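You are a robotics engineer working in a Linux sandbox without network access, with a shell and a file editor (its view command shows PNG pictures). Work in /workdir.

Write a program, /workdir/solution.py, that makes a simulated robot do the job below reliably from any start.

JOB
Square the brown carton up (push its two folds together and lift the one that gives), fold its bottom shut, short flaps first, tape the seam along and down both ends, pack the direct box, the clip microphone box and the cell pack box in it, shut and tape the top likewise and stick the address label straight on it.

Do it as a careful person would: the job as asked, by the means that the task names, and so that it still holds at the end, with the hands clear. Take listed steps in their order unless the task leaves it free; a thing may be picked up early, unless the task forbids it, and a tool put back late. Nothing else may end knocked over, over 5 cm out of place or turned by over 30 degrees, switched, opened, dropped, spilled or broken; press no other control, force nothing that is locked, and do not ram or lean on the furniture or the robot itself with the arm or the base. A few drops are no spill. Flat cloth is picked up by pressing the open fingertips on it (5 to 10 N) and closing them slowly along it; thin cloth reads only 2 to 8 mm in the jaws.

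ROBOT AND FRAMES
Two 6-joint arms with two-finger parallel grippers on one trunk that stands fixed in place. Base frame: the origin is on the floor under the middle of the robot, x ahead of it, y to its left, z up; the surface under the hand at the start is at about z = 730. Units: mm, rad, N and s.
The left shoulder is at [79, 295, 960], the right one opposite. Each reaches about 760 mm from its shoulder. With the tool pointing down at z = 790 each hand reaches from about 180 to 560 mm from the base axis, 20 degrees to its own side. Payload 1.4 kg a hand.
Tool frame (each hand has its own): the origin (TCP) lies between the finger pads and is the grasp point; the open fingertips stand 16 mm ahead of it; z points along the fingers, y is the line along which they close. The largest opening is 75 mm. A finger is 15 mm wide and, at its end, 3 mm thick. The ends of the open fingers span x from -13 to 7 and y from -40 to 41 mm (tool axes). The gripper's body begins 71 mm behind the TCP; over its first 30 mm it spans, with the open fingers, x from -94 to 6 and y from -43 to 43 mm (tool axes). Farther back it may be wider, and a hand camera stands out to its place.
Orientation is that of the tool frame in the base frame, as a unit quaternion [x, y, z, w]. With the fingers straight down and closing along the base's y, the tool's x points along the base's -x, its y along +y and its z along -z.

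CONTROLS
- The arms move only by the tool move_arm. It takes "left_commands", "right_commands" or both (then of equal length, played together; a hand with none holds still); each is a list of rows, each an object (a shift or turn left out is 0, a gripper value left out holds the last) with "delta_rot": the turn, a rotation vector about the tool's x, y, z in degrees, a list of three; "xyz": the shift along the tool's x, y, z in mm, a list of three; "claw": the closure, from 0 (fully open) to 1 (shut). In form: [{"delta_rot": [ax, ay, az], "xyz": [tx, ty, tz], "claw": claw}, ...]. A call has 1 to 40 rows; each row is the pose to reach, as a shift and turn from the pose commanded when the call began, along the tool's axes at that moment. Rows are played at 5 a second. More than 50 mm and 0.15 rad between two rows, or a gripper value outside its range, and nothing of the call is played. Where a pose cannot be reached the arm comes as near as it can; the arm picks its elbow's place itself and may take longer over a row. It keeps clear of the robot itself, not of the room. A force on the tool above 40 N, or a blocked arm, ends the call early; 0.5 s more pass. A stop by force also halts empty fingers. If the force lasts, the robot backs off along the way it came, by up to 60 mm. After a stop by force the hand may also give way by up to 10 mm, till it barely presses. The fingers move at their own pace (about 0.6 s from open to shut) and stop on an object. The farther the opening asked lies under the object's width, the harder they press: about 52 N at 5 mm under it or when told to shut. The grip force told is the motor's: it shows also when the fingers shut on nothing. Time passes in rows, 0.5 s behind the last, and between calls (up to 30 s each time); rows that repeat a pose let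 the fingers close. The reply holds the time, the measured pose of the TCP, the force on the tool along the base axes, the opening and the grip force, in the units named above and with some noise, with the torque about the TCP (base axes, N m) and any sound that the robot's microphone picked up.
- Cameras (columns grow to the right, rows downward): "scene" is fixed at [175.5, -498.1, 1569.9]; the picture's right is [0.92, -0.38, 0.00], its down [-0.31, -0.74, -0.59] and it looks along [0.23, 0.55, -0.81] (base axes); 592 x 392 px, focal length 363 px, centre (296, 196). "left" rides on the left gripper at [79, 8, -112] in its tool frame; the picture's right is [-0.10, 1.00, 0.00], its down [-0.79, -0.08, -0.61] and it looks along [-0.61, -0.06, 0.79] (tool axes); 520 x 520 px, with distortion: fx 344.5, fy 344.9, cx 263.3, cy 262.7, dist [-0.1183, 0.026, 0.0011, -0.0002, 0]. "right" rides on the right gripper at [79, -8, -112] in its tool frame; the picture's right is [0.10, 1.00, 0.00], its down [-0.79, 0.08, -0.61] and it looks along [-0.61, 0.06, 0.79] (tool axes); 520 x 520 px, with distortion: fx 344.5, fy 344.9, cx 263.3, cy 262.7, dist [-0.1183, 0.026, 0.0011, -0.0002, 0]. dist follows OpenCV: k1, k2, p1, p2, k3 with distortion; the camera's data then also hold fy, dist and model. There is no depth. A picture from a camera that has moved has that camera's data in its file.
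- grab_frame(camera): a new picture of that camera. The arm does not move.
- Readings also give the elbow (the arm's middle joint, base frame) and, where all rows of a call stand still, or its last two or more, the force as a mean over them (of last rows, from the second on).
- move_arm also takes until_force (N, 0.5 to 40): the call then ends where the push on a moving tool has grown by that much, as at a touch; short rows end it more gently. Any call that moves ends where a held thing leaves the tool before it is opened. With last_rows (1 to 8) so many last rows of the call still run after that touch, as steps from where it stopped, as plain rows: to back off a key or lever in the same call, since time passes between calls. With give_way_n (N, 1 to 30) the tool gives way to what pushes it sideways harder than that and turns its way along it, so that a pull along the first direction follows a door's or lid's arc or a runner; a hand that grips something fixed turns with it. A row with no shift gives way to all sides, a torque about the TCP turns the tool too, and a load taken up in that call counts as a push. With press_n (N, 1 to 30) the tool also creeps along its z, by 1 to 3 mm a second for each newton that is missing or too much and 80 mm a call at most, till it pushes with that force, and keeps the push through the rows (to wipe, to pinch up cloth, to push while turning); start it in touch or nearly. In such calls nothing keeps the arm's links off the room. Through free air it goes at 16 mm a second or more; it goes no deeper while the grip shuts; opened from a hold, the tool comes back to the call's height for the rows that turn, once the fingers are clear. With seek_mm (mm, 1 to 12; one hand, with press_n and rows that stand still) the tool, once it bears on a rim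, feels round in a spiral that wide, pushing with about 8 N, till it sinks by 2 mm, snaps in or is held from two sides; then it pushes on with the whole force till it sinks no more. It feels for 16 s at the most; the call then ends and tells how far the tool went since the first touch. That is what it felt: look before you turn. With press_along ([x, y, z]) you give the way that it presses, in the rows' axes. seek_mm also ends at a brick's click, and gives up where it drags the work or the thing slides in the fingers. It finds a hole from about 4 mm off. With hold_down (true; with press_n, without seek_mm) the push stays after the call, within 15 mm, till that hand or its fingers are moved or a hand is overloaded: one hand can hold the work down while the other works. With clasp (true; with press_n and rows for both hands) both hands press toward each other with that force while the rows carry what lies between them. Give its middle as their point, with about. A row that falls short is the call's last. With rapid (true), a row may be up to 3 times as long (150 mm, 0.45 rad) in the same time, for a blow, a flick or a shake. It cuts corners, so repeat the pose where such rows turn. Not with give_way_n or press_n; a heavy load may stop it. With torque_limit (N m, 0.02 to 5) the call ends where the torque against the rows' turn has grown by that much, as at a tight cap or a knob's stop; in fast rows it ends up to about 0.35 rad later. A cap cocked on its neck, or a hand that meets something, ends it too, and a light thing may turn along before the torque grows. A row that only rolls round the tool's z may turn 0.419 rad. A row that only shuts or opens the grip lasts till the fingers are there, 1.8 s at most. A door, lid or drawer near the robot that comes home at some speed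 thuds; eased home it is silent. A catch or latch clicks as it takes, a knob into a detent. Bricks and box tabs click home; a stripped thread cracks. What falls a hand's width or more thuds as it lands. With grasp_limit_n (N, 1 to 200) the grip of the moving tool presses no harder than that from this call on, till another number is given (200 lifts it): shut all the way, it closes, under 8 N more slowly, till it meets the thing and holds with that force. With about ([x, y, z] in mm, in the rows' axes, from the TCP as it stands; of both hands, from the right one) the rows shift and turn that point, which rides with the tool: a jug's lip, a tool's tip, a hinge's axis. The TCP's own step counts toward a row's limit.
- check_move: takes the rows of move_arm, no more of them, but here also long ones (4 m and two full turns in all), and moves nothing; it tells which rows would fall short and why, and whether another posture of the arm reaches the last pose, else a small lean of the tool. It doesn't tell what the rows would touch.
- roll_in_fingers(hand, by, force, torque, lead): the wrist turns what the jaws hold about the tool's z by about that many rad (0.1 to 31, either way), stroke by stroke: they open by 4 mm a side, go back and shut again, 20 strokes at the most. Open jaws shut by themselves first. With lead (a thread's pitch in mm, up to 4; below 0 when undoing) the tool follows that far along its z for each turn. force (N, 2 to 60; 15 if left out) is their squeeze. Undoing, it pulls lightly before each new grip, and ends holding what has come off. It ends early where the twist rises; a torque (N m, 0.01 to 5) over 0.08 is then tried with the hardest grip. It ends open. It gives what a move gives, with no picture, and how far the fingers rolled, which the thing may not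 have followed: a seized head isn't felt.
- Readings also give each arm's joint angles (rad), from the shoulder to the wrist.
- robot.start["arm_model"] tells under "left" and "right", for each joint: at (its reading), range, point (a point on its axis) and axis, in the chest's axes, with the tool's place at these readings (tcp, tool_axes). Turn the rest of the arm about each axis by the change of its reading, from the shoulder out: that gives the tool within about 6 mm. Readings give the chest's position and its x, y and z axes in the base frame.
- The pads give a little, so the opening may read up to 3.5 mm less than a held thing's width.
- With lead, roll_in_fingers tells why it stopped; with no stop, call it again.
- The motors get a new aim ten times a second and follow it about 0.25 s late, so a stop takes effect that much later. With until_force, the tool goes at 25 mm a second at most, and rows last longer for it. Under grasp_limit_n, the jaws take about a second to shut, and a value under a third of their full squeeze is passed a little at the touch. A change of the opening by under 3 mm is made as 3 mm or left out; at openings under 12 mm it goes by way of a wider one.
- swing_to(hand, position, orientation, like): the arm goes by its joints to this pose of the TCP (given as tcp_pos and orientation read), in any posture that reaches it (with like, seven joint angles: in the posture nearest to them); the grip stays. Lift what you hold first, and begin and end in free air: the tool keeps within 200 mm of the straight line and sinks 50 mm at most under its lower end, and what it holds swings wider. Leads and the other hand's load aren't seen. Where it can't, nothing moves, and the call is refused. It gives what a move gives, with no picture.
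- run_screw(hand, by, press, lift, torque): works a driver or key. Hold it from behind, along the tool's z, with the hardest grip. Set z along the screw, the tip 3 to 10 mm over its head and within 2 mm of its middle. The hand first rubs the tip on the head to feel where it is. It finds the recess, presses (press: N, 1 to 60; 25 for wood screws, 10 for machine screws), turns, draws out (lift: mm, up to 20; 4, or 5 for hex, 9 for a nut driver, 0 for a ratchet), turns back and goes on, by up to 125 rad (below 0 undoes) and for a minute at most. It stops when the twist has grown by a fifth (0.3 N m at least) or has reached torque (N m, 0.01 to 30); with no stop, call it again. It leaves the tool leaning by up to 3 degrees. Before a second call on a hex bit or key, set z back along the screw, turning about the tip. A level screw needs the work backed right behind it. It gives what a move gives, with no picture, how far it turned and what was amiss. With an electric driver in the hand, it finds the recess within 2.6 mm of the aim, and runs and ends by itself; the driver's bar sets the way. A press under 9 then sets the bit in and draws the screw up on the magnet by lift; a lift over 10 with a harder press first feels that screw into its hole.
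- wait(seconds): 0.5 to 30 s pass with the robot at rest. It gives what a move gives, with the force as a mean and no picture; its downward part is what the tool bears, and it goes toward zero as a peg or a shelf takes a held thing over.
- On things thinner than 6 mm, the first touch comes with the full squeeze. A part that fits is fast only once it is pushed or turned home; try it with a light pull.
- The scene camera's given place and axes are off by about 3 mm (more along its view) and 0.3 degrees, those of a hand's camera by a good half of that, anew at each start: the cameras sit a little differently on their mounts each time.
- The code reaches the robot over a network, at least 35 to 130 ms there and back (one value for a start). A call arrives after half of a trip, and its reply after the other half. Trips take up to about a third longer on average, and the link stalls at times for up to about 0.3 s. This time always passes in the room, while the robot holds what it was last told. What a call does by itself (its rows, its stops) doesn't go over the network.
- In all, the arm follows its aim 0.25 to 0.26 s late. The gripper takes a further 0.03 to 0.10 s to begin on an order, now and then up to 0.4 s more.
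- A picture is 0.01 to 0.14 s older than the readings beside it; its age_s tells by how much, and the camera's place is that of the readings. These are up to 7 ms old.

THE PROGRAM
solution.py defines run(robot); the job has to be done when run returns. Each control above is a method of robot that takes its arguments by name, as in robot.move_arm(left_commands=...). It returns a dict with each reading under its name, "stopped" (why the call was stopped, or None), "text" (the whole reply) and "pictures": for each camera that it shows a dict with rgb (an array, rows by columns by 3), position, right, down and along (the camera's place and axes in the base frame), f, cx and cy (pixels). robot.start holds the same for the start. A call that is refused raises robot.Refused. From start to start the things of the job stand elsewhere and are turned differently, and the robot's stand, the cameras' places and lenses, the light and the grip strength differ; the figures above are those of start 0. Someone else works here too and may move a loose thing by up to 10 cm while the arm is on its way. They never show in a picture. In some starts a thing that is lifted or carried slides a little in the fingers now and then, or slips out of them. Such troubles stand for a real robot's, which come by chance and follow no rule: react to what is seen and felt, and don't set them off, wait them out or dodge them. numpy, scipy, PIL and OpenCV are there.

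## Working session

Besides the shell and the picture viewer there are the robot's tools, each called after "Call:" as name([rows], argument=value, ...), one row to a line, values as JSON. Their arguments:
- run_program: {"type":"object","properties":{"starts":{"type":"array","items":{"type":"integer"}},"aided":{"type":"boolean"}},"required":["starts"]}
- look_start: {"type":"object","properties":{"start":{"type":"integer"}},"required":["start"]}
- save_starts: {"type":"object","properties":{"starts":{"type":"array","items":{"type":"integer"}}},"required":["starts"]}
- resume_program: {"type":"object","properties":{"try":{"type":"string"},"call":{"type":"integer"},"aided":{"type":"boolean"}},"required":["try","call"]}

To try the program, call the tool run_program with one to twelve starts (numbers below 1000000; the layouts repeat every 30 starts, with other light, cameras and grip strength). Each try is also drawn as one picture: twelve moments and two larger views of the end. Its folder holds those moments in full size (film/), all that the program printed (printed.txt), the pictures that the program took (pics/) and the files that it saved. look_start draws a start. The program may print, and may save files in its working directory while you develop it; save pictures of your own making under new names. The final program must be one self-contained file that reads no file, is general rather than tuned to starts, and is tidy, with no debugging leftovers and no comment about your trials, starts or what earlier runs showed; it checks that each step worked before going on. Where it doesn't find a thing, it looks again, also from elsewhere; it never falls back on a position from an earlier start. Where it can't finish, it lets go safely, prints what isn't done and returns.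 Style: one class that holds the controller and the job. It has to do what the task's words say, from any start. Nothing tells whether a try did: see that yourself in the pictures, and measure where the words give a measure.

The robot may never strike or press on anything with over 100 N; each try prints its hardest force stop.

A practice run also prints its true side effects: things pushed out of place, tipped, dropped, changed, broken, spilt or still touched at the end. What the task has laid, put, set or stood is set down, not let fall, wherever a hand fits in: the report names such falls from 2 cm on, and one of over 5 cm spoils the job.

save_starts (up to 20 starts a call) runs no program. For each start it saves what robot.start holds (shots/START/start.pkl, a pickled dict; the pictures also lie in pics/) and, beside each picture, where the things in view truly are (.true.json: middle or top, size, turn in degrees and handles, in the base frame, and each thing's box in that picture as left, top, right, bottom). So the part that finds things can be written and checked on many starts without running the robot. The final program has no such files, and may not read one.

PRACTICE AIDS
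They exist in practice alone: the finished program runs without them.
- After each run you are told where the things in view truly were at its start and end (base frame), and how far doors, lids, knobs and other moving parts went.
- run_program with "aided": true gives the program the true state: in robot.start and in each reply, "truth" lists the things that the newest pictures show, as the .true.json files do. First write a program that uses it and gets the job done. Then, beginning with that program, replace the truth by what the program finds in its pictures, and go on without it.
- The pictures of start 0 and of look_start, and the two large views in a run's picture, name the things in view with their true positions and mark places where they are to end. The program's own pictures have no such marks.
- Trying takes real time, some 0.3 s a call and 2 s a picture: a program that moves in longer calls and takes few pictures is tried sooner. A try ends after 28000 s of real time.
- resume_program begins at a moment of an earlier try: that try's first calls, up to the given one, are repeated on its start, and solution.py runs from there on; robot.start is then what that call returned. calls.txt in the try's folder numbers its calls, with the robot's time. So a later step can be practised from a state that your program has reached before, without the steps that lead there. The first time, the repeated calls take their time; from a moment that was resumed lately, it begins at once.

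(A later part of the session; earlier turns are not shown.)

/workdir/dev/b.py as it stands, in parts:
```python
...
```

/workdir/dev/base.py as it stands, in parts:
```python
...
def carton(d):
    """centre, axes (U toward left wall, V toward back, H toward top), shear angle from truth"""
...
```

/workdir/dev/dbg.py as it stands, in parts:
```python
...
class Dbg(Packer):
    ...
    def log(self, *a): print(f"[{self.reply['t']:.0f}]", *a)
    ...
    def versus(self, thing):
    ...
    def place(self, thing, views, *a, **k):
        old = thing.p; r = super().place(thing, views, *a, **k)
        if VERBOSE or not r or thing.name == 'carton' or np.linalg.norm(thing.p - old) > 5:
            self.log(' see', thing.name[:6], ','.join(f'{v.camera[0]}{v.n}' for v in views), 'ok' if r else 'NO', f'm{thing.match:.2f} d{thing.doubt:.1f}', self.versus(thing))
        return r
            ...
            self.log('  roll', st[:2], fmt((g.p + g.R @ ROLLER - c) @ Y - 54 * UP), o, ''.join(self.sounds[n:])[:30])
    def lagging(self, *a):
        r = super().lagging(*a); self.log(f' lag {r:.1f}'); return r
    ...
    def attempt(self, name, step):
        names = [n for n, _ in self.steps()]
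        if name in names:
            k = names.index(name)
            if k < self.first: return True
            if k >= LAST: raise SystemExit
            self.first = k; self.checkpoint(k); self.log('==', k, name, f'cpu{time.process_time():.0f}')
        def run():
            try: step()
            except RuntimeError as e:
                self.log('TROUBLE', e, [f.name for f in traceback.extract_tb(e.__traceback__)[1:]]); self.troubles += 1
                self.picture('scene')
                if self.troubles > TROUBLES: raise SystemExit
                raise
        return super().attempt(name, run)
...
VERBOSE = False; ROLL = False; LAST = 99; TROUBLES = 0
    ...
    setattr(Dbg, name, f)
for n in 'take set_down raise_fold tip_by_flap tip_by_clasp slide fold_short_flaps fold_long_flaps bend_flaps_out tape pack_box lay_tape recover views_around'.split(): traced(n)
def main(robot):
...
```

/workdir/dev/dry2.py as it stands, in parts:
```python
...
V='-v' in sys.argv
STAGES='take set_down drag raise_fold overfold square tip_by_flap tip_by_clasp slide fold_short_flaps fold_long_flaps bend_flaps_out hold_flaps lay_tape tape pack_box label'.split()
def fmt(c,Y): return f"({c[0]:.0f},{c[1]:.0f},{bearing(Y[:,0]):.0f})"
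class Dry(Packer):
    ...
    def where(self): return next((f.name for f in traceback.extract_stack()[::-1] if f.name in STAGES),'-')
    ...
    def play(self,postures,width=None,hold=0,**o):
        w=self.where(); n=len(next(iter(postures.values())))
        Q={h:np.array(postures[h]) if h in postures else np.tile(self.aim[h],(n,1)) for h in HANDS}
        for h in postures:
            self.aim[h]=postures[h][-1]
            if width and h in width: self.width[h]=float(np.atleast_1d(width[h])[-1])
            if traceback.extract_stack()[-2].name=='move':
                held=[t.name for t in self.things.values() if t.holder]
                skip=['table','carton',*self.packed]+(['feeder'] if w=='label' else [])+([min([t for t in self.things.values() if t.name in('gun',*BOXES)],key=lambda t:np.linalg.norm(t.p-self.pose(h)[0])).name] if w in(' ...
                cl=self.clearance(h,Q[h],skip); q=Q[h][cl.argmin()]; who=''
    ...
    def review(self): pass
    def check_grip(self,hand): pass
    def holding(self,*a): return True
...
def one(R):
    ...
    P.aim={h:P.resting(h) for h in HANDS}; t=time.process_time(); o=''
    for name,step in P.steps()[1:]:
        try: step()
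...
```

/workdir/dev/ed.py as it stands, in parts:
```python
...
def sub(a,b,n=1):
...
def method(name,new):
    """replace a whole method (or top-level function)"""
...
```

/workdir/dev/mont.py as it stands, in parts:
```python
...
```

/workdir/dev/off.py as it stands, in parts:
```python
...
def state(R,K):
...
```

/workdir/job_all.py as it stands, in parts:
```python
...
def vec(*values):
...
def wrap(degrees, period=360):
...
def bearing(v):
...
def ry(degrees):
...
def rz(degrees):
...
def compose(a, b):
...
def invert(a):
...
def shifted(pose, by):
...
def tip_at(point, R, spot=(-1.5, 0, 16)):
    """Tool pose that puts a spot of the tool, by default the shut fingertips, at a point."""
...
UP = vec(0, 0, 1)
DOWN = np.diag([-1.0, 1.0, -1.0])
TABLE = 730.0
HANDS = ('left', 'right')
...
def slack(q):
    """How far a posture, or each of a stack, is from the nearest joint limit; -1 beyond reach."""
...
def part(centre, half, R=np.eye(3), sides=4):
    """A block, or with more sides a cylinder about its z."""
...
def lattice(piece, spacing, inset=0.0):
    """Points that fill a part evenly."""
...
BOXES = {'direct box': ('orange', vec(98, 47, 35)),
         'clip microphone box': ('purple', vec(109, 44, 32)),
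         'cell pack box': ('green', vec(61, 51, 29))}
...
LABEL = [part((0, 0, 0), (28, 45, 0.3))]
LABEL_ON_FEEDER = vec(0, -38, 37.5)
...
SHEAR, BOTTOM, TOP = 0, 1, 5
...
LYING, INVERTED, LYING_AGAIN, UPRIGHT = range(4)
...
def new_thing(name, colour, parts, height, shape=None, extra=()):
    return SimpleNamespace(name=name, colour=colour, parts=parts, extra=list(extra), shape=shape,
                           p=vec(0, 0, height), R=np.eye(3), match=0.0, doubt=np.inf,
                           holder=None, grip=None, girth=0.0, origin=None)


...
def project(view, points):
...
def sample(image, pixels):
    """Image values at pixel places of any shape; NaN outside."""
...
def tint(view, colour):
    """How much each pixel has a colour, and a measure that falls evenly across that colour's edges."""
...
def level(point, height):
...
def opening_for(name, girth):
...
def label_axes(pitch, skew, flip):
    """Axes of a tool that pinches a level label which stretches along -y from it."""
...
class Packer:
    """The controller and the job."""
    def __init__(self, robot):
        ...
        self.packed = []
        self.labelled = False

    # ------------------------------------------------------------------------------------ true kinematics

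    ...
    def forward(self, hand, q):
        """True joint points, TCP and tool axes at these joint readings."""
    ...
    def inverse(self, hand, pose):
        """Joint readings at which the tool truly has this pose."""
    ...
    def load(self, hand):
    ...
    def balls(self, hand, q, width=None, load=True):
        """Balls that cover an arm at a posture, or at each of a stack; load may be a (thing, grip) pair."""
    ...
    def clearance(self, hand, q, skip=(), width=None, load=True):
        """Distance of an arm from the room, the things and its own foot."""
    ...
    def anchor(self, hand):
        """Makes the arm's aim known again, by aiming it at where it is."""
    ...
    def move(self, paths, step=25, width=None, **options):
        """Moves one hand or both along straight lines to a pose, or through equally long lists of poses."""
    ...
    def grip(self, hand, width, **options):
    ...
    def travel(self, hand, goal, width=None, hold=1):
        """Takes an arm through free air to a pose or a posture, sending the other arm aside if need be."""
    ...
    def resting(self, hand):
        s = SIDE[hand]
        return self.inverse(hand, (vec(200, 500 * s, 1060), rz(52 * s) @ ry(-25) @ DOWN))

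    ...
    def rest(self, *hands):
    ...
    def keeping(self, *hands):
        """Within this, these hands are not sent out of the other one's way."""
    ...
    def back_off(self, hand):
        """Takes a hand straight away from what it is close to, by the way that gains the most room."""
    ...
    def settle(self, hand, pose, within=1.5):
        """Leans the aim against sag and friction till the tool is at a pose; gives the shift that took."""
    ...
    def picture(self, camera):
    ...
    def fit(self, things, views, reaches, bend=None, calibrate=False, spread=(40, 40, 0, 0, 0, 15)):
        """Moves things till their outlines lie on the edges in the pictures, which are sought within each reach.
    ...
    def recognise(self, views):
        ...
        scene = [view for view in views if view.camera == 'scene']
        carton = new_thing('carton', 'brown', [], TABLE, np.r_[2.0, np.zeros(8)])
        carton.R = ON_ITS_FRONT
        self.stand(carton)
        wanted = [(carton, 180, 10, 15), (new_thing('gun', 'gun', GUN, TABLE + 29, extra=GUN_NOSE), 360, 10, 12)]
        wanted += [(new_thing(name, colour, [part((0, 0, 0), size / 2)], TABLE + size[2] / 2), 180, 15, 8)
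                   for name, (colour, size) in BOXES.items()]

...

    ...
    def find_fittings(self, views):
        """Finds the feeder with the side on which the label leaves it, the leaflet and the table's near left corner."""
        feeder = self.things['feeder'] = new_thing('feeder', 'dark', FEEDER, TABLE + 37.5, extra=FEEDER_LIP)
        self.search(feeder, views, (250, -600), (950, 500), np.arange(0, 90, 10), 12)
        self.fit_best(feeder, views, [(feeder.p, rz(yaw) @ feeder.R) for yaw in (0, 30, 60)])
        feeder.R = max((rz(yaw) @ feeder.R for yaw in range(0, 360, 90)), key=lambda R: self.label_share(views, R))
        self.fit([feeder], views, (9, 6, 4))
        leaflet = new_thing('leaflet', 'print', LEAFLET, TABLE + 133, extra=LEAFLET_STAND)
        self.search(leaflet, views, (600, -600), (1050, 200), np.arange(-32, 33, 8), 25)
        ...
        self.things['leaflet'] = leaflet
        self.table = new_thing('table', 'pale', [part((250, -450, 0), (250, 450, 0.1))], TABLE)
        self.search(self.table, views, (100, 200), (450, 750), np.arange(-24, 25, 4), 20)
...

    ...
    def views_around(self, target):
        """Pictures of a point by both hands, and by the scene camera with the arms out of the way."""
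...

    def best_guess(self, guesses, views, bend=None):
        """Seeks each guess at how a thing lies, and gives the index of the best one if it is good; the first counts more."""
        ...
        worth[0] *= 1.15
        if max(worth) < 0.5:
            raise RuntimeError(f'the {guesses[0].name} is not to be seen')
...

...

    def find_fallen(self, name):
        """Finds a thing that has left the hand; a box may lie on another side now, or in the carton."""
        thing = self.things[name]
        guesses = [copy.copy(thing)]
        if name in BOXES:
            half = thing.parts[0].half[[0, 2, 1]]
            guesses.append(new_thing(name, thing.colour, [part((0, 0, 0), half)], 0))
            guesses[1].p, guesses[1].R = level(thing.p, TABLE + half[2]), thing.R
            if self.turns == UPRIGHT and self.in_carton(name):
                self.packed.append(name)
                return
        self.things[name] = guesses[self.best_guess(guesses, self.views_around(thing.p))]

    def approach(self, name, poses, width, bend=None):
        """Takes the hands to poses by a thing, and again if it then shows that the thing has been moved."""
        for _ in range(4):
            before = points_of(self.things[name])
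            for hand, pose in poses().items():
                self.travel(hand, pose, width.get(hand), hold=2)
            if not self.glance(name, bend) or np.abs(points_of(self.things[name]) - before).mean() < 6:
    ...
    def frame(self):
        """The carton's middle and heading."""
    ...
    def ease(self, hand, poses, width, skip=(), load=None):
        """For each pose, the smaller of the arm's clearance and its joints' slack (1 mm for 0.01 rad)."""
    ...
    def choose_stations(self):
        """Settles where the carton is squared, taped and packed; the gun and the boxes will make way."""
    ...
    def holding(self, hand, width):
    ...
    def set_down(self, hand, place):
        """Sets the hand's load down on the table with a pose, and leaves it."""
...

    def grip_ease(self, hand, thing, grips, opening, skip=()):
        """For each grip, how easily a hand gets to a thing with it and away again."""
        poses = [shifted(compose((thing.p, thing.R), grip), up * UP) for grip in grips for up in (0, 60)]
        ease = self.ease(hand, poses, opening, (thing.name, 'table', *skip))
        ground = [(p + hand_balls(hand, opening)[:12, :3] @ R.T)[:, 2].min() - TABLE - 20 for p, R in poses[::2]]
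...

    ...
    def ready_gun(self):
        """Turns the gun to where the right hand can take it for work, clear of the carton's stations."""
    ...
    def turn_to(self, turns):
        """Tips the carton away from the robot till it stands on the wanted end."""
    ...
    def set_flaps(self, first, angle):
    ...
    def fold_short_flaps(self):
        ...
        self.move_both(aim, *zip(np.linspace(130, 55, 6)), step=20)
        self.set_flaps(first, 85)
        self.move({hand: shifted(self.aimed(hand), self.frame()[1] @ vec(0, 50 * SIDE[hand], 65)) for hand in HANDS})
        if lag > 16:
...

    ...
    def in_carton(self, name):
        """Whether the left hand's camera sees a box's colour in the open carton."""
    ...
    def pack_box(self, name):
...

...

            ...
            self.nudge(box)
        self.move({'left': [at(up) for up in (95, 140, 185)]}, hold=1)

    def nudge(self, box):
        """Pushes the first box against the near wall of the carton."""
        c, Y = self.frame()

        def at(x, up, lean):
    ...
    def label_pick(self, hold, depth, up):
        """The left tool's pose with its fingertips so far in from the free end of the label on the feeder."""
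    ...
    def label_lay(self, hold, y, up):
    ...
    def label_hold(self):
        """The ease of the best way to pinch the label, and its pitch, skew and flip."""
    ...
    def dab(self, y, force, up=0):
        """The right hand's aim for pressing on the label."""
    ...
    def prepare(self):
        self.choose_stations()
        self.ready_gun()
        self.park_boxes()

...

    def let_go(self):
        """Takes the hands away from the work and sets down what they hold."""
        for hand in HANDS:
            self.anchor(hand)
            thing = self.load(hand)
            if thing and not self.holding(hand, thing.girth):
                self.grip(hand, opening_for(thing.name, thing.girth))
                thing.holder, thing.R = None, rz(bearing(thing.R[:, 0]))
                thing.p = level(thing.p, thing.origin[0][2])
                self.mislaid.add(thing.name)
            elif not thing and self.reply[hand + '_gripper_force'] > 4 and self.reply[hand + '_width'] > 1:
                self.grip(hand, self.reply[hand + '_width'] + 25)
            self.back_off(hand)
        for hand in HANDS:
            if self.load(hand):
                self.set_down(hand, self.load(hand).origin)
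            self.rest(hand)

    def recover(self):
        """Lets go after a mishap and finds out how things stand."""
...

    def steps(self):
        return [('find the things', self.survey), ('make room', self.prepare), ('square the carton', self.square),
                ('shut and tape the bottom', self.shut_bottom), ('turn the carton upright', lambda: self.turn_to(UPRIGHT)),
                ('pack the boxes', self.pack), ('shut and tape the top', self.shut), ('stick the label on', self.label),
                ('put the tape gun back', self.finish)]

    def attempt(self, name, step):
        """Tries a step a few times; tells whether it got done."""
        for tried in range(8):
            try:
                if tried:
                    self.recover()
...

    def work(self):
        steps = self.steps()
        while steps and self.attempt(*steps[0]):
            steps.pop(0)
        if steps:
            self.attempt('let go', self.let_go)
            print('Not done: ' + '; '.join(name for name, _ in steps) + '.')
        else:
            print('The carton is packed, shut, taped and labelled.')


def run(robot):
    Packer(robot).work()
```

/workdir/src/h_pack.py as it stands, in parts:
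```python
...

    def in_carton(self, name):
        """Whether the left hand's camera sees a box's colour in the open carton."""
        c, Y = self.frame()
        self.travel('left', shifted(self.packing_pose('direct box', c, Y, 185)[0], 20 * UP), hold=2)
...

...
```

View /workdir/view/a.png

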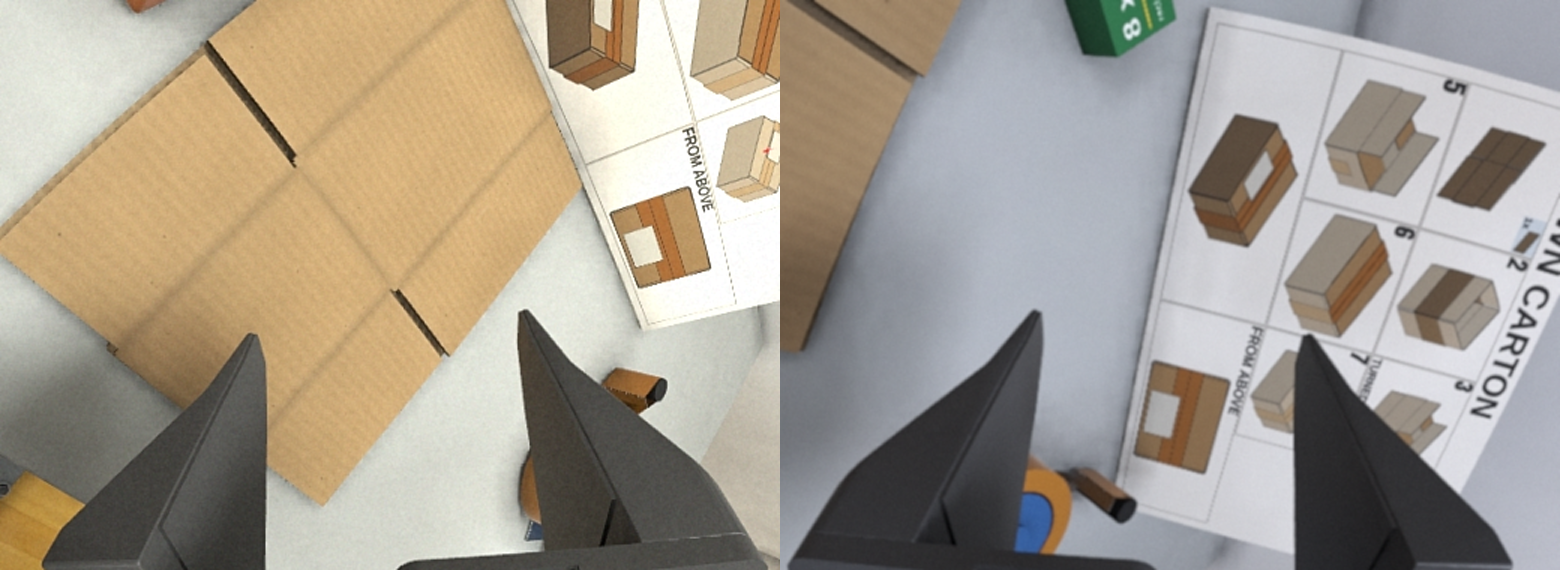

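```bash
cd /workdir/dev; python3 vv.py 077_start44 4 160 161 162 163 117 123 126 156
```

```text
(no output)
```

View /workdir/view/a.png

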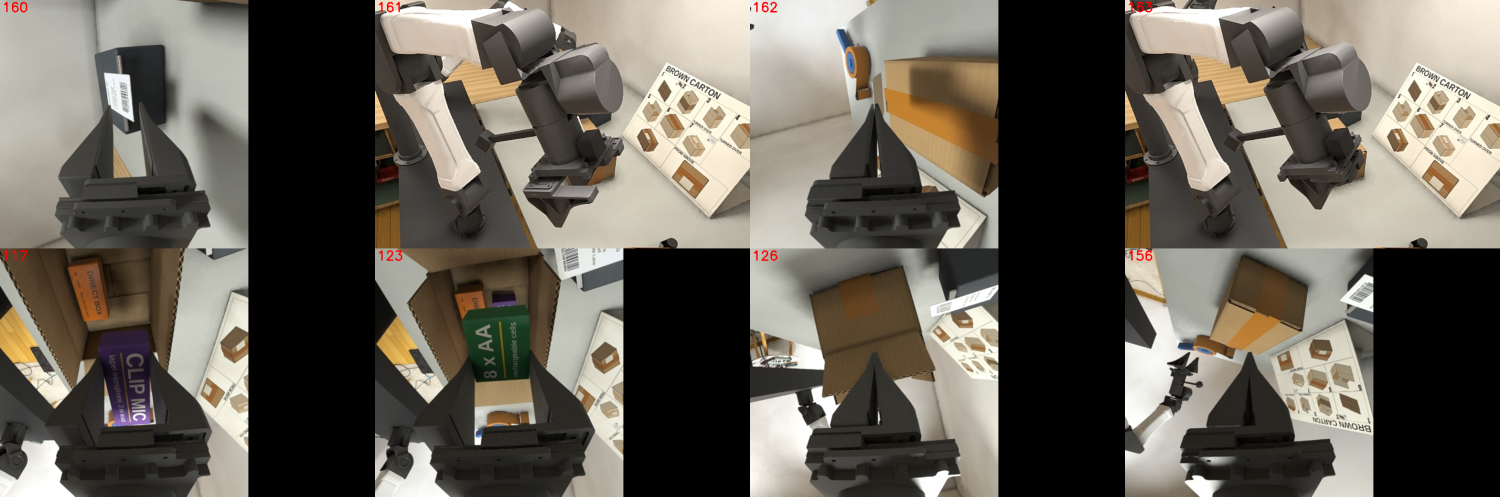

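```bash
cd /workdir/dev; cat > /tmp/a.py <<'E'
exec(open('/workdir/dev/off.py').read())
S=[]
for f in sorted(glob.glob('/workdir/shots/*/start.pkl'),key=lambda f:int(f.split('/')[-2])):
    s=pickle.load(open(f,'rb')); S.append((f.split('/')[-2],s)); 
print(' '.join(f"{n}:{np.round(s['pictures']['scene']['position']).astype(int).tolist()}" for n,s in S))
pts=np.array([(x,y,z) for x in range(330,600,40) for y in range(-260,100,40) for z in(740,840)],float)
gun=np.array([(x,y,750) for x in range(330,560,40) for y in range(-560,-400,40)],float)
def hid(P,q,cam,pts,hand='right'):
    B=P.balls(hand,q); d=pts-cam; d/=np.linalg.norm(d,axis=1)[:,None]; r=B[:,:3]-cam; t=d@r.T
    return (((r**2).sum(1)-t**2<(B[:,3]+8)**2)&(t>0)).any(1).mean()
class Rb: start=S[0][1]
P=Packer(Rb); P.unseen=[]
for name,pose in dict(now=(vec(200,-500,1060),rz(-52)@ry(-25)@DOWN),a=(vec(80,-560,1040),rz(-85)@ry(-25)@DOWN),b=(vec(130,-640,960),rz(-78)@ry(-25)@DOWN),c=(vec(250,-620,960),rz(-60)@ry(-25)@DOWN),d=(vec(0,-600,980),rz(-100)@ry(-25)@DOWN),e=(vec(200,-760,980),rz(-73)@ry(-60)@DOWN)).items():
    q=P.inverse('right',pose); H=[hid(P,q,vec(*s['pictures']['scene']['position']),pts) for n,s in S]; G=[hid(P,q,vec(*s['pictures']['scene']['position']),gun) for n,s in S]
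    print(name,q.round(2).tolist(),round(slack(q),2),round(P.clearance('right',q)),'elbow',P.forward('right',q)[0][2].round(),' '.join(f'{10*h:.0f}' for h in H),'| gun',round(np.mean(G),2))
E
python3 /tmp/a.py; for s in 31 32 34 36 39 44; do python3 -c "
import pickle;print($s,pickle.load(open('/workdir/runs/077_start$s/start.pkl','rb'))['pictures']['scene']['position'])"; done
```

```text
0:[176, -498, 1570] 1:[212, 105, 1761] 2:[134, 84, 1895] 3:[359, 216, 1723] 4:[116, 197, 1804] 5:[210, 194, 1804] 6:[150, -59, 2082] 7:[64, 96, 2100] 8:[174, 206, 2071] 9:[64, 304, 2118] 10:[213, 189, 1861] 11:[128, 186, 1747] 12:[18, 226, 2192] 13:[357, 127, 1769] 14:[52, 104, 1797] 15:[290, -313, 1727] 16:[62, 298, 2039] 17:[312, 143, 1692] 18:[188, -142, 1889] 19:[358, -441, 1708] 20:[188, 158, 1706] 21:[329, 98, 1899] 22:[272, -275, 1741] 23:[98, 0, 1926] 24:[312, -382, 1840] 25:[104, 214, 1843] 26:[299, -358, 1752] 27:[322, -187, 1772] 28:[259, 231, 1753] 29:[356, -303, 1793] 30:[42, -363, 2006] 31:[87, 226, 1818] 32:[122, 75, 1749] 33:[333, -321, 1741] 34:[158, 124, 1854] 35:[138, 255, 1801] 36:[-41, 124, 2015] 37:[243, -47, 1878] 38:[-16, -933, 1666] 39:[308, 308, 1779]
now [-0.97, -0.29, 1.76, 1.23, 1.55, -0.05] 0.3 58 elbow [  29. -254. 1213.] 0 0 0 0 0 0 0 0 0 0 0 0 0 0 0 0 0 0 0 0 0 0 0 0 0 0 0 0 0 0 0 0 0 0 0 0 0 0 6 0 | gun 0.01
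a [-1.5, -0.26, 1.81, 1.14, 1.57, -0.01] 0.4 58 elbow [  57. -254. 1216.] 0 0 0 0 0 0 0 0 0 0 0 0 0 0 0 0 0 0 0 0 0 0 0 0 0 0 0 0 0 0 0 0 0 0 0 0 0 0 0 0 | gun 0.0
b [-1.37, 0.05, 1.85, 0.78, 1.57, -0.01] 0.75 58 elbow [  67. -334. 1224.] 0 0 0 0 0 0 0 0 0 0 0 0 0 0 0 0 0 0 0 0 0 0 0 0 0 0 0 0 0 0 0 0 0 0 0 0 0 0 0 0 | gun 0.0
c [-1.03, 0.14, 1.75, 0.79, 1.58, 0.01] 0.74 58 elbow [  90. -351. 1221.] 0 0 0 0 0 0 0 0 0 0 0 0 0 0 0 0 0 0 0 0 0 0 0 0 0 0 0 0 0 0 0 0 0 0 0 0 0 0 6 0 | gun 0.02
d [-1.77, -0.11, 1.93, 0.87, 1.56, -0.02] 0.67 58 elbow [  62. -292. 1223.] 0 0 0 0 0 0 0 0 0 0 0 0 0 0 0 0 0 0 0 0 0 0 0 0 0 0 0 0 0 0 0 0 0 0 0 0 0 0 0 0 | gun 0.0
e [-1.28, 0.13, 2.0, -0.06, 1.57, -0.0] 1.05 58 elbow [  76. -354. 1221.] 0 0 0 0 0 0 0 0 0 0 0 0 0 0 0 0 0 0 0 0 0 0 0 0 0 0 0 0 0 0 0 0 0 0 0 0 0 0 0 0 | gun 0.01
31 [  86.9  226.2 1817.7]
32 [ 121.8   74.9 1749.3]
34 [ 157.6  124.2 1853.9]
36 [ -40.8  123.9 2014.8]
39 [ 308.4  308.  1779.3]
44 [  68.  -784.7 1415.4]
```

```bash
cd /workdir/dev; python3 - <<'E'
s=open('/tmp/a.py').read()
s=s.replace("print(' '.join(f\"{n}:","S=[S[0],S[38],('44',pickle.load(open('/workdir/runs/077_start44/start.pkl','rb')))]\nprint(' '.join(f\"{n}:")
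exec(s)
E
```

```text
0:[176, -498, 1570] 38:[-16, -933, 1666] 44:[68, -785, 1415]
now [-0.97, -0.29, 1.76, 1.23, 1.55, -0.05] 0.3 58 elbow [  29. -254. 1213.] 0 6 8 | gun 0.08
a [-1.5, -0.26, 1.81, 1.14, 1.57, -0.01] 0.4 58 elbow [  57. -254. 1216.] 0 0 0 | gun 0.0
b [-1.37, 0.05, 1.85, 0.78, 1.57, -0.01] 0.75 58 elbow [  67. -334. 1224.] 0 0 1 | gun 0.0
c [-1.03, 0.14, 1.75, 0.79, 1.58, 0.01] 0.74 58 elbow [  90. -351. 1221.] 0 6 10 | gun 0.53
d [-1.77, -0.11, 1.93, 0.87, 1.56, -0.02] 0.67 58 elbow [  62. -292. 1223.] 0 0 0 | gun 0.0
e [-1.28, 0.13, 2.0, -0.06, 1.57, -0.0] 1.05 58 elbow [  76. -354. 1221.] 0 0 1 | gun 0.18
```

```bash
cd /workdir/dev; export OMP_NUM_THREADS=1 OPENBLAS_NUM_THREADS=1 PYTHONPATH=/workdir/dev; cat > /tmp/e.py <<'E'
from ed import *
sub("(vec(200, 500 * s, 1060), rz(52 * s) @ ry(-25) @ DOWN)", "(vec(75, 560 * s, 1040), rz(87 * s) @ ry(-25) @ DOWN)")
method('label', '''
    def label_on_feeder(self, cameras):
        return self.label_share([self.picture(camera) for camera in cameras], self.things['feeder'].R) > 0.35

    def pick_label(self):
        """Pinches the free end of the label and draws it off the feeder."""
        hold = self.hold = self.label_hold()[1]
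        self.approach('feeder', lambda: {'left': self.label_pick(hold, -30, 25)}, {'left': 26})
        if not self.label_on_feeder(['scene', 'left']):
            raise RuntimeError('there is no label on the feeder')
        self.move({'left': self.label_pick(hold, -15, 0)}, hold=1)
        lead = self.settle('left', self.label_pick(hold, -15, 0))
        self.move({'left': shifted(self.label_pick(hold, 13, 0), lead)}, step=6, hold=2)
        self.grip('left', 0, grasp_limit_n=200)
        self.move({'left': [self.label_pick(hold, *at) for at in ((13, 15), (10, 45), (0, 70), (-10, 100))]}, step=5)
        label = self.things['label'] = new_thing('label', 'pale', LABEL, 0)
        pinch = tip_at(np.zeros(3), label_axes(90, *hold[1:]))
        label.holder, label.grip = 'left', compose(invert(pinch), (vec(0, -32, 0), np.eye(3)))

    def lay_label(self):
        """Lays the label along the seam, and pins it with the right hand while the left one lets go."""
        def at(y, up, lead=0):
            return shifted(self.label_lay(self.hold, y, up), lead)

        self.approach('carton', lambda: {'left': at(30, 90)}, {})
        if self.label_on_feeder(['scene']):
            del self.things['label']
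            raise RuntimeError('the label has stayed on the feeder')
        self.move({'left': at(31, 60)}, hold=1)
        lead = self.settle('left', at(31, 60))
        self.move({'left': at(31, 12, lead)}, step=5, hold=1)
        del self.things['label']
        self.labelled = True
        with self.keeping('left'):
            self.travel('right', self.dab(-60, 0, 60), 0)
        self.move({'right': self.dab(-25, 0, 12)})
        self.move({'right': self.dab(-25, 5)}, step=4, hold=2)
        self.move({'left': at(31, 14, lead)}, width={'left': 10}, hold=3)
        self.move({'left': [at(42, 14, lead), at(70, 20, lead), at(90, 60, lead)]}, step=5)
        with self.keeping('right'):
            self.rest('left')
        self.move({'right': self.dab(-25, 0, 20)}, step=10)

    def label_on_carton(self):
        """The place and skew of the label on the carton's top, or None if there is none."""
        c, Y = self.frame()
        x, y = np.meshgrid(np.arange(-68.0, 69), np.arange(-98.0, 99))
        top = c + np.dstack([x, y, 0 * x + 53]) @ Y.T
        shown = np.array([self.shown(view, 'pale', top) for view in self.views_around(c + 53 * UP)])
        pale = (np.nansum(shown, 0) > 0.5 * np.isfinite(shown).sum(0)).astype(np.uint8)
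        patches = cv2.findContours(cv2.morphologyEx(pale, cv2.MORPH_OPEN, np.ones((3, 3))), cv2.RETR_EXTERNAL,
                                   cv2.CHAIN_APPROX_SIMPLE)[0]
        patch = max(map(cv2.convexHull, patches), key=cv2.contourArea, default=None)
        if patch is None or cv2.contourArea(patch) < 2500:
            return None
        middle, _, angle = cv2.minAreaRect(patch)
        return vec(*middle) - (68, 98), wrap(angle, 90)

    def label(self):
        """Sticks the label on the carton and presses it down along its length."""
        self.rest('right')
        if not self.labelled:
            if not self.load('left'):
                self.pick_label()
            self.lay_label()
        self.travel('right', self.dab(0, 0, 25), 0)
        for y in (0, 20, 38):
            self.move({'right': self.dab(y, 0, 20)})
            self.move({'right': self.dab(y, 5)}, step=5, hold=2)
            self.move({'right': self.dab(y, 0, 20)}, step=10)
        self.rest('right')
        found = self.label_on_carton()
        if found is None:
            self.labelled = False
            raise RuntimeError('the label is not on the carton')
        print(f'The label is {abs(found[1]):.0f} degrees off the line of the seam.')
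''')
method('label_share', '''
    def shown(self, view, colour, points):
        """How much a picture has a colour at some points; NaN where the robot is in the way."""
        return sample(np.where(view.hidden, np.nan, tint(view, colour)[0]).astype(np.float32), project(view, points))

    def label_share(self, views, R):
        """How pale the place is where the label lies on a feeder that has these axes."""
        points = self.things['feeder'].p + (lattice(LABEL[0], 8, 6) + LABEL_ON_FEEDER) @ R.T
        points = points[np.linalg.norm(points - self.things['feeder'].p, axis=1) < 68]
        values = np.array([self.shown(view, 'pale', points) for view in views])
        return np.nansum(values) / (np.isfinite(values).sum() + 1)
''')
sub("        self.labelled = False\n\n    # ----", "        self.hold = None\n        self.labelled = False\n\n    # ----")
sub("""        self.move({'left': [at(up) for up in (95, 140, 185)]}, hold=1)
""", """        self.move({'left': [at(up) for up in (95, 140, 185)]}, hold=1)
        if not self.in_carton(name):
            self.packed.remove(name)
            self.mislaid.add(name)
            raise RuntimeError(f'the {name} is not in the carton')
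""")
method('let_go', '''
    def let_go(self):
        """Takes the hands away from the work and sets down what they hold, but for the sticky label."""
        for hand in HANDS:
            self.anchor(hand)
            thing = self.load(hand)
            if thing and not self.holding(hand, thing.girth):
                self.grip(hand, opening_for(thing.name, thing.girth))
                thing.holder, thing.R = None, rz(bearing(thing.R[:, 0]))
                thing.p = level(thing.p, TABLE + thing.height)
                self.mislaid.add(thing.name)
            elif not thing and self.reply[hand + '_gripper_force'] > 4:
                self.grip(hand, self.reply[hand + '_width'] + 16)
            self.back_off(hand)
        for hand in HANDS:
            if self.load(hand) and self.load(hand).origin:
                self.set_down(hand, self.load(hand).origin)
            self.rest(hand)
''')
sub("""p=vec(0, 0, height), R=np.eye(3), match=0.0, doubt=np.inf,
""", """height=height, p=vec(0, 0, TABLE + height), R=np.eye(3), match=0.0, doubt=np.inf,
""")
sub("new_thing('carton', 'brown', [], TABLE, np.r_", "new_thing('carton', 'brown', [], 0, np.r_")
sub("GUN, TABLE + 29,", "GUN, 29,")
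sub("TABLE + size[2] / 2), 180", "size[2] / 2), 180")
sub("FEEDER, TABLE + 37.5,", "FEEDER, 37.5,")
sub("LEAFLET, TABLE + 133,", "LEAFLET, 133,")
sub("(250, 450, 0.1))], TABLE)", "(250, 450, 0.1))], 0)")
method('find_fallen', '''
    def find_fallen(self, name):
        """Finds a thing that has left the hand; a box may lie on another side now, aslant, or in the carton."""
        thing = self.things[name]
        guesses = [copy.copy(thing)]
        if name in BOXES:
            half = thing.parts[0].half[[0, 2, 1]]
            guesses.append(new_thing(name, thing.colour, [part((0, 0, 0), half)], half[2]))
            guesses[1].p, guesses[1].R = level(thing.p, guesses[1].p[2]), thing.R
            if self.turns == UPRIGHT and self.in_carton(name):
                self.packed.append(name)
                return
        views = self.views_around(thing.p)
        thing = self.things[name] = guesses[self.best_guess(guesses, views, least=0.4)]
        aslant = copy.copy(thing)
        self.fit([aslant], views, (12, 9, 6, 4), spread=(10, 10, 6, 8, 8, 8))
        if aslant.match > thing.match + 0.08:
            self.things[name] = aslant
''')
sub("def best_guess(self, guesses, views, bend=None):", "def best_guess(self, guesses, views, bend=None, least=0.5):")
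sub("if max(worth) < 0.5:", "if max(worth) < least:")
sub("ease = self.ease(hand, poses, opening, (thing.name, 'table', *skip))", "flat = ['carton'] * (self.things['carton'].shape[SHEAR] < 20)\n        ease = self.ease(hand, poses, opening, (thing.name, 'table', *flat))")
sub("def grip_ease(self, hand, thing, grips, opening, skip=()):", "def grip_ease(self, hand, thing, grips, opening):")
method('work', '''
    def work(self):
        steps = self.steps()
        while steps and self.attempt(*steps[0]):
            steps.pop(0)
        if steps:
            self.attempt('let go', self.let_go)
        if 'gun' in self.homes and not self.attempt('put the tape gun back', self.finish):
            steps.append(('put the tape gun back', self.finish))
        if steps:
            print('Not done: ' + '; '.join(name for name, _ in steps) + '.')
        else:
            print('The carton is packed, shut, taped and labelled.')
''')
method('steps', '''
    def steps(self):
        return [('find the things', self.survey),
                ('make room', self.prepare),
                ('square the carton', self.square),
                ('shut and tape the bottom', self.shut_bottom),
                ('turn the carton upright', lambda: self.turn_to(UPRIGHT)),
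                ('pack the boxes', self.pack),
                ('shut and tape the top', self.shut),
                ('stick the label on', self.label)]
''')
sub("""        self.choose_stations()
        self.ready_gun()""", """        if not self.stations:
            self.choose_stations()
        self.ready_gun()""")
sub("""        self.set_flaps(first, 85)
        self.move({hand""", """        self.set_flaps(first, 85 if lag < 16 else 50)
        self.move({hand""")
E
python3 /tmp/e.py; cat > /tmp/a.py <<'E'
exec(open('/workdir/dev/off.py').read())
for s in (36,39,44):
    R=f'/workdir/runs/077_start{s}'; P=state(R,7); o=[]
    N=len(glob.glob(R+'/v*.pkl'))
    for n in range(N-14,N+1):
        r=load(R,n)
        if 'label' in r['where'] or n>N-9 and r['camera']=='scene':
            V,T=views(P,R,[n]); o.append(f"{r['camera'][0]}{n}:{r['reply']['t']:.0f}:{P.label_share(V,P.things['feeder'].R):.2f}")
    print(s,*o)
E
python3 /tmp/a.py
```

```text
Traceback (most recent call last):
  File "/tmp/a.py", line 1, in <module>
    exec(open('/workdir/dev/off.py').read())
    ~~~~^^^^^^^^^^^^^^^^^^^^^^^^^^^^^^^^^^^^
  File "<string>", line 2, in <module>
ModuleNotFoundError: No module named 'cv2'
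```

```bash
cd /workdir/dev; cat > env.sh <<'E'
export OMP_NUM_THREADS=1 OPENBLAS_NUM_THREADS=1 PYTHONPATH=$PYTHONPATH:/workdir/dev; cd /workdir/dev
E
. ./env.sh; python3 /tmp/a.py; grep -n "def in_carton" -A 10 ../src/h_pack.py | head -3; python3 - <<'E'
import re
s=open('dbg.py').read()
s=s.replace("        names = [n for n, _ in self.steps()]\n","        names = [n for n, _ in self.steps()] + ['put the tape gun back']\n")
s=s.replace("'take set_down raise_fold","'drag pick_label lay_label take set_down raise_fold")
s=s.replace("        if VERBOSE or not r or thing.name == 'carton' or np.linalg.norm(thing.p - old) > 5:","        if VERBOSE or (not r and len(views) > 1) or (r and thing.name == 'carton') or np.linalg.norm(thing.p - old) > 5:")
s=s.replace("    def lagging(self, *a):","    def in_carton(self, name):\n        r = super().in_carton(name); self.log(' in_carton', name, r, self.versus(self.things[name])); return r\n    def lagging(self, *a):")
open('dbg.py','w').write(s)
E
```

```text
36 s153:949:0.98 l154:949:0.98 s155:965:0.24 l156:965:0.00 s159:1007:0.15 s163:1022:0.19 s165:1022:0.20
39 s150:979:0.98 l151:979:0.94 s152:993:0.18 l153:993:0.00 s156:1037:0.18 s160:1054:0.21 s162:1054:0.21
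44 s159:982:0.00 l160:982:0.98 s161:999:0.00 l162:999:0.00 s165:1041:0.97 s169:1055:0.00 s171:1055:0.00
4:    def in_carton(self, name):
5-        """Whether the left hand's camera sees a box's colour in the open carton."""
6-        c, Y = self.frame()
```

```bash
. /workdir/dev/env.sh; python3 - <<'E'
from vv import load
import cv2,numpy as np
a=load('/workdir/runs/077_start44',165)['shot']['rgb']; b=load('/workdir/runs/077_start39',160)['shot']['rgb']
cv2.imwrite('/workdir/view/a.png',np.hstack([a,b])[...,::-1])
E
```

```text
(no output)
```

View /workdir/view/a.png

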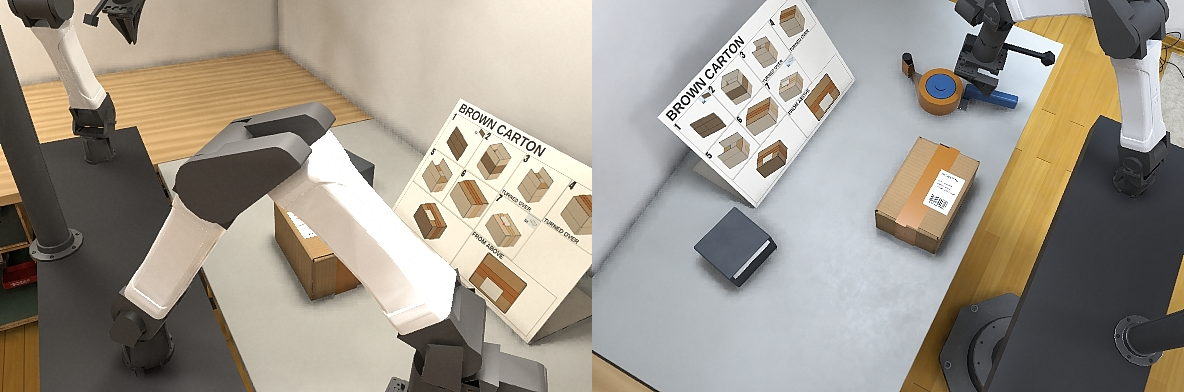

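```bash
. /workdir/dev/env.sh; cat > /tmp/e.py <<'E'
from ed import *
method('label_on_feeder', '''
    def label_on_feeder(self, cameras):
        views, R = [self.picture(camera) for camera in cameras], self.things['feeder'].R
        return self.label_share(views, R) - self.label_share(views, R @ rz(180)) > 0.45
''')
E
python3 /tmp/e.py; sed -i "s/    def check_grip(self,hand): pass/    def check_grip(self,hand): pass\n    def in_carton(self,n): return True\n    def label_on_feeder(self,c): return len(c)>1\n    def label_on_carton(self): return 0,0/; s/pack_box label'/pack_box pick_label lay_label label'/; s/if w=='label' else/if w=='pick_label' else/; s/for name,step in P.steps()\[1:\]:/for name,step in P.steps()[1:]+[('',P.finish)]:/" dry2.py; python3 dry2.py 'S_start3[12]' | cut -c1-300; cd ..; python3 dev/b.py t5
```

```text
multiprocessing.pool.RemoteTraceback: 
"""
Traceback (most recent call last):
  File "/workdir/dev/dry2.py", line 57, in one
    try: step()
         ~~~~^^
  File "/workdir/job_all.py", line 2278, in prepare
    self.ready_gun()
    ~~~~~~~~~~~~~~^^
  File "/workdir/job_all.py", line 1605, in ready_gun
    if worth(self.room_for(gun, reserved), gun) < min(self.gun_worth - 6, 6):
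       ~~~~~^^^^^^^^^^^^^^^^^^^^^^^^^^^^^^^^^^^
  File "/workdir/job_all.py", line 1603, in worth
    return min(room, self.grip_ease('right', placed, [GUN_WORK], 66)[0], 20)
                     ~~~~~~~~~~~~~~^^^^^^^^^^^^^^^^^^^^^^^^^^^^^^^^^
  File "/workdir/job_all.py", line 1496, in grip_ease
    flat = ['carton'] * (self.things['carton'].shape[SHEAR] < 20)
           ~~~~~~~~~~~^~~~~~~~~~~~~~~~~~~~~~~~~~~~~~~~~~~~~~~~~~~
TypeError: can't multiply sequence by non-int of type 'numpy.bool'
"""

The above exception was the direct cause of the following exception:

Traceback (most recent call last):
  File "/workdir/dev/dry2.py", line 63, in <module>
    for o in (map(one,RR) if len(RR)==1 else Pool(2).imap(one,RR)): print(o,flush=True)
              ^^^^^^^^^^^^^^^^^^^^^^^^^^^^^^^^^^^^^^^^^^^^^^^^^^^
TypeError: can't multiply sequence by non-int of type 'numpy.bool'
```

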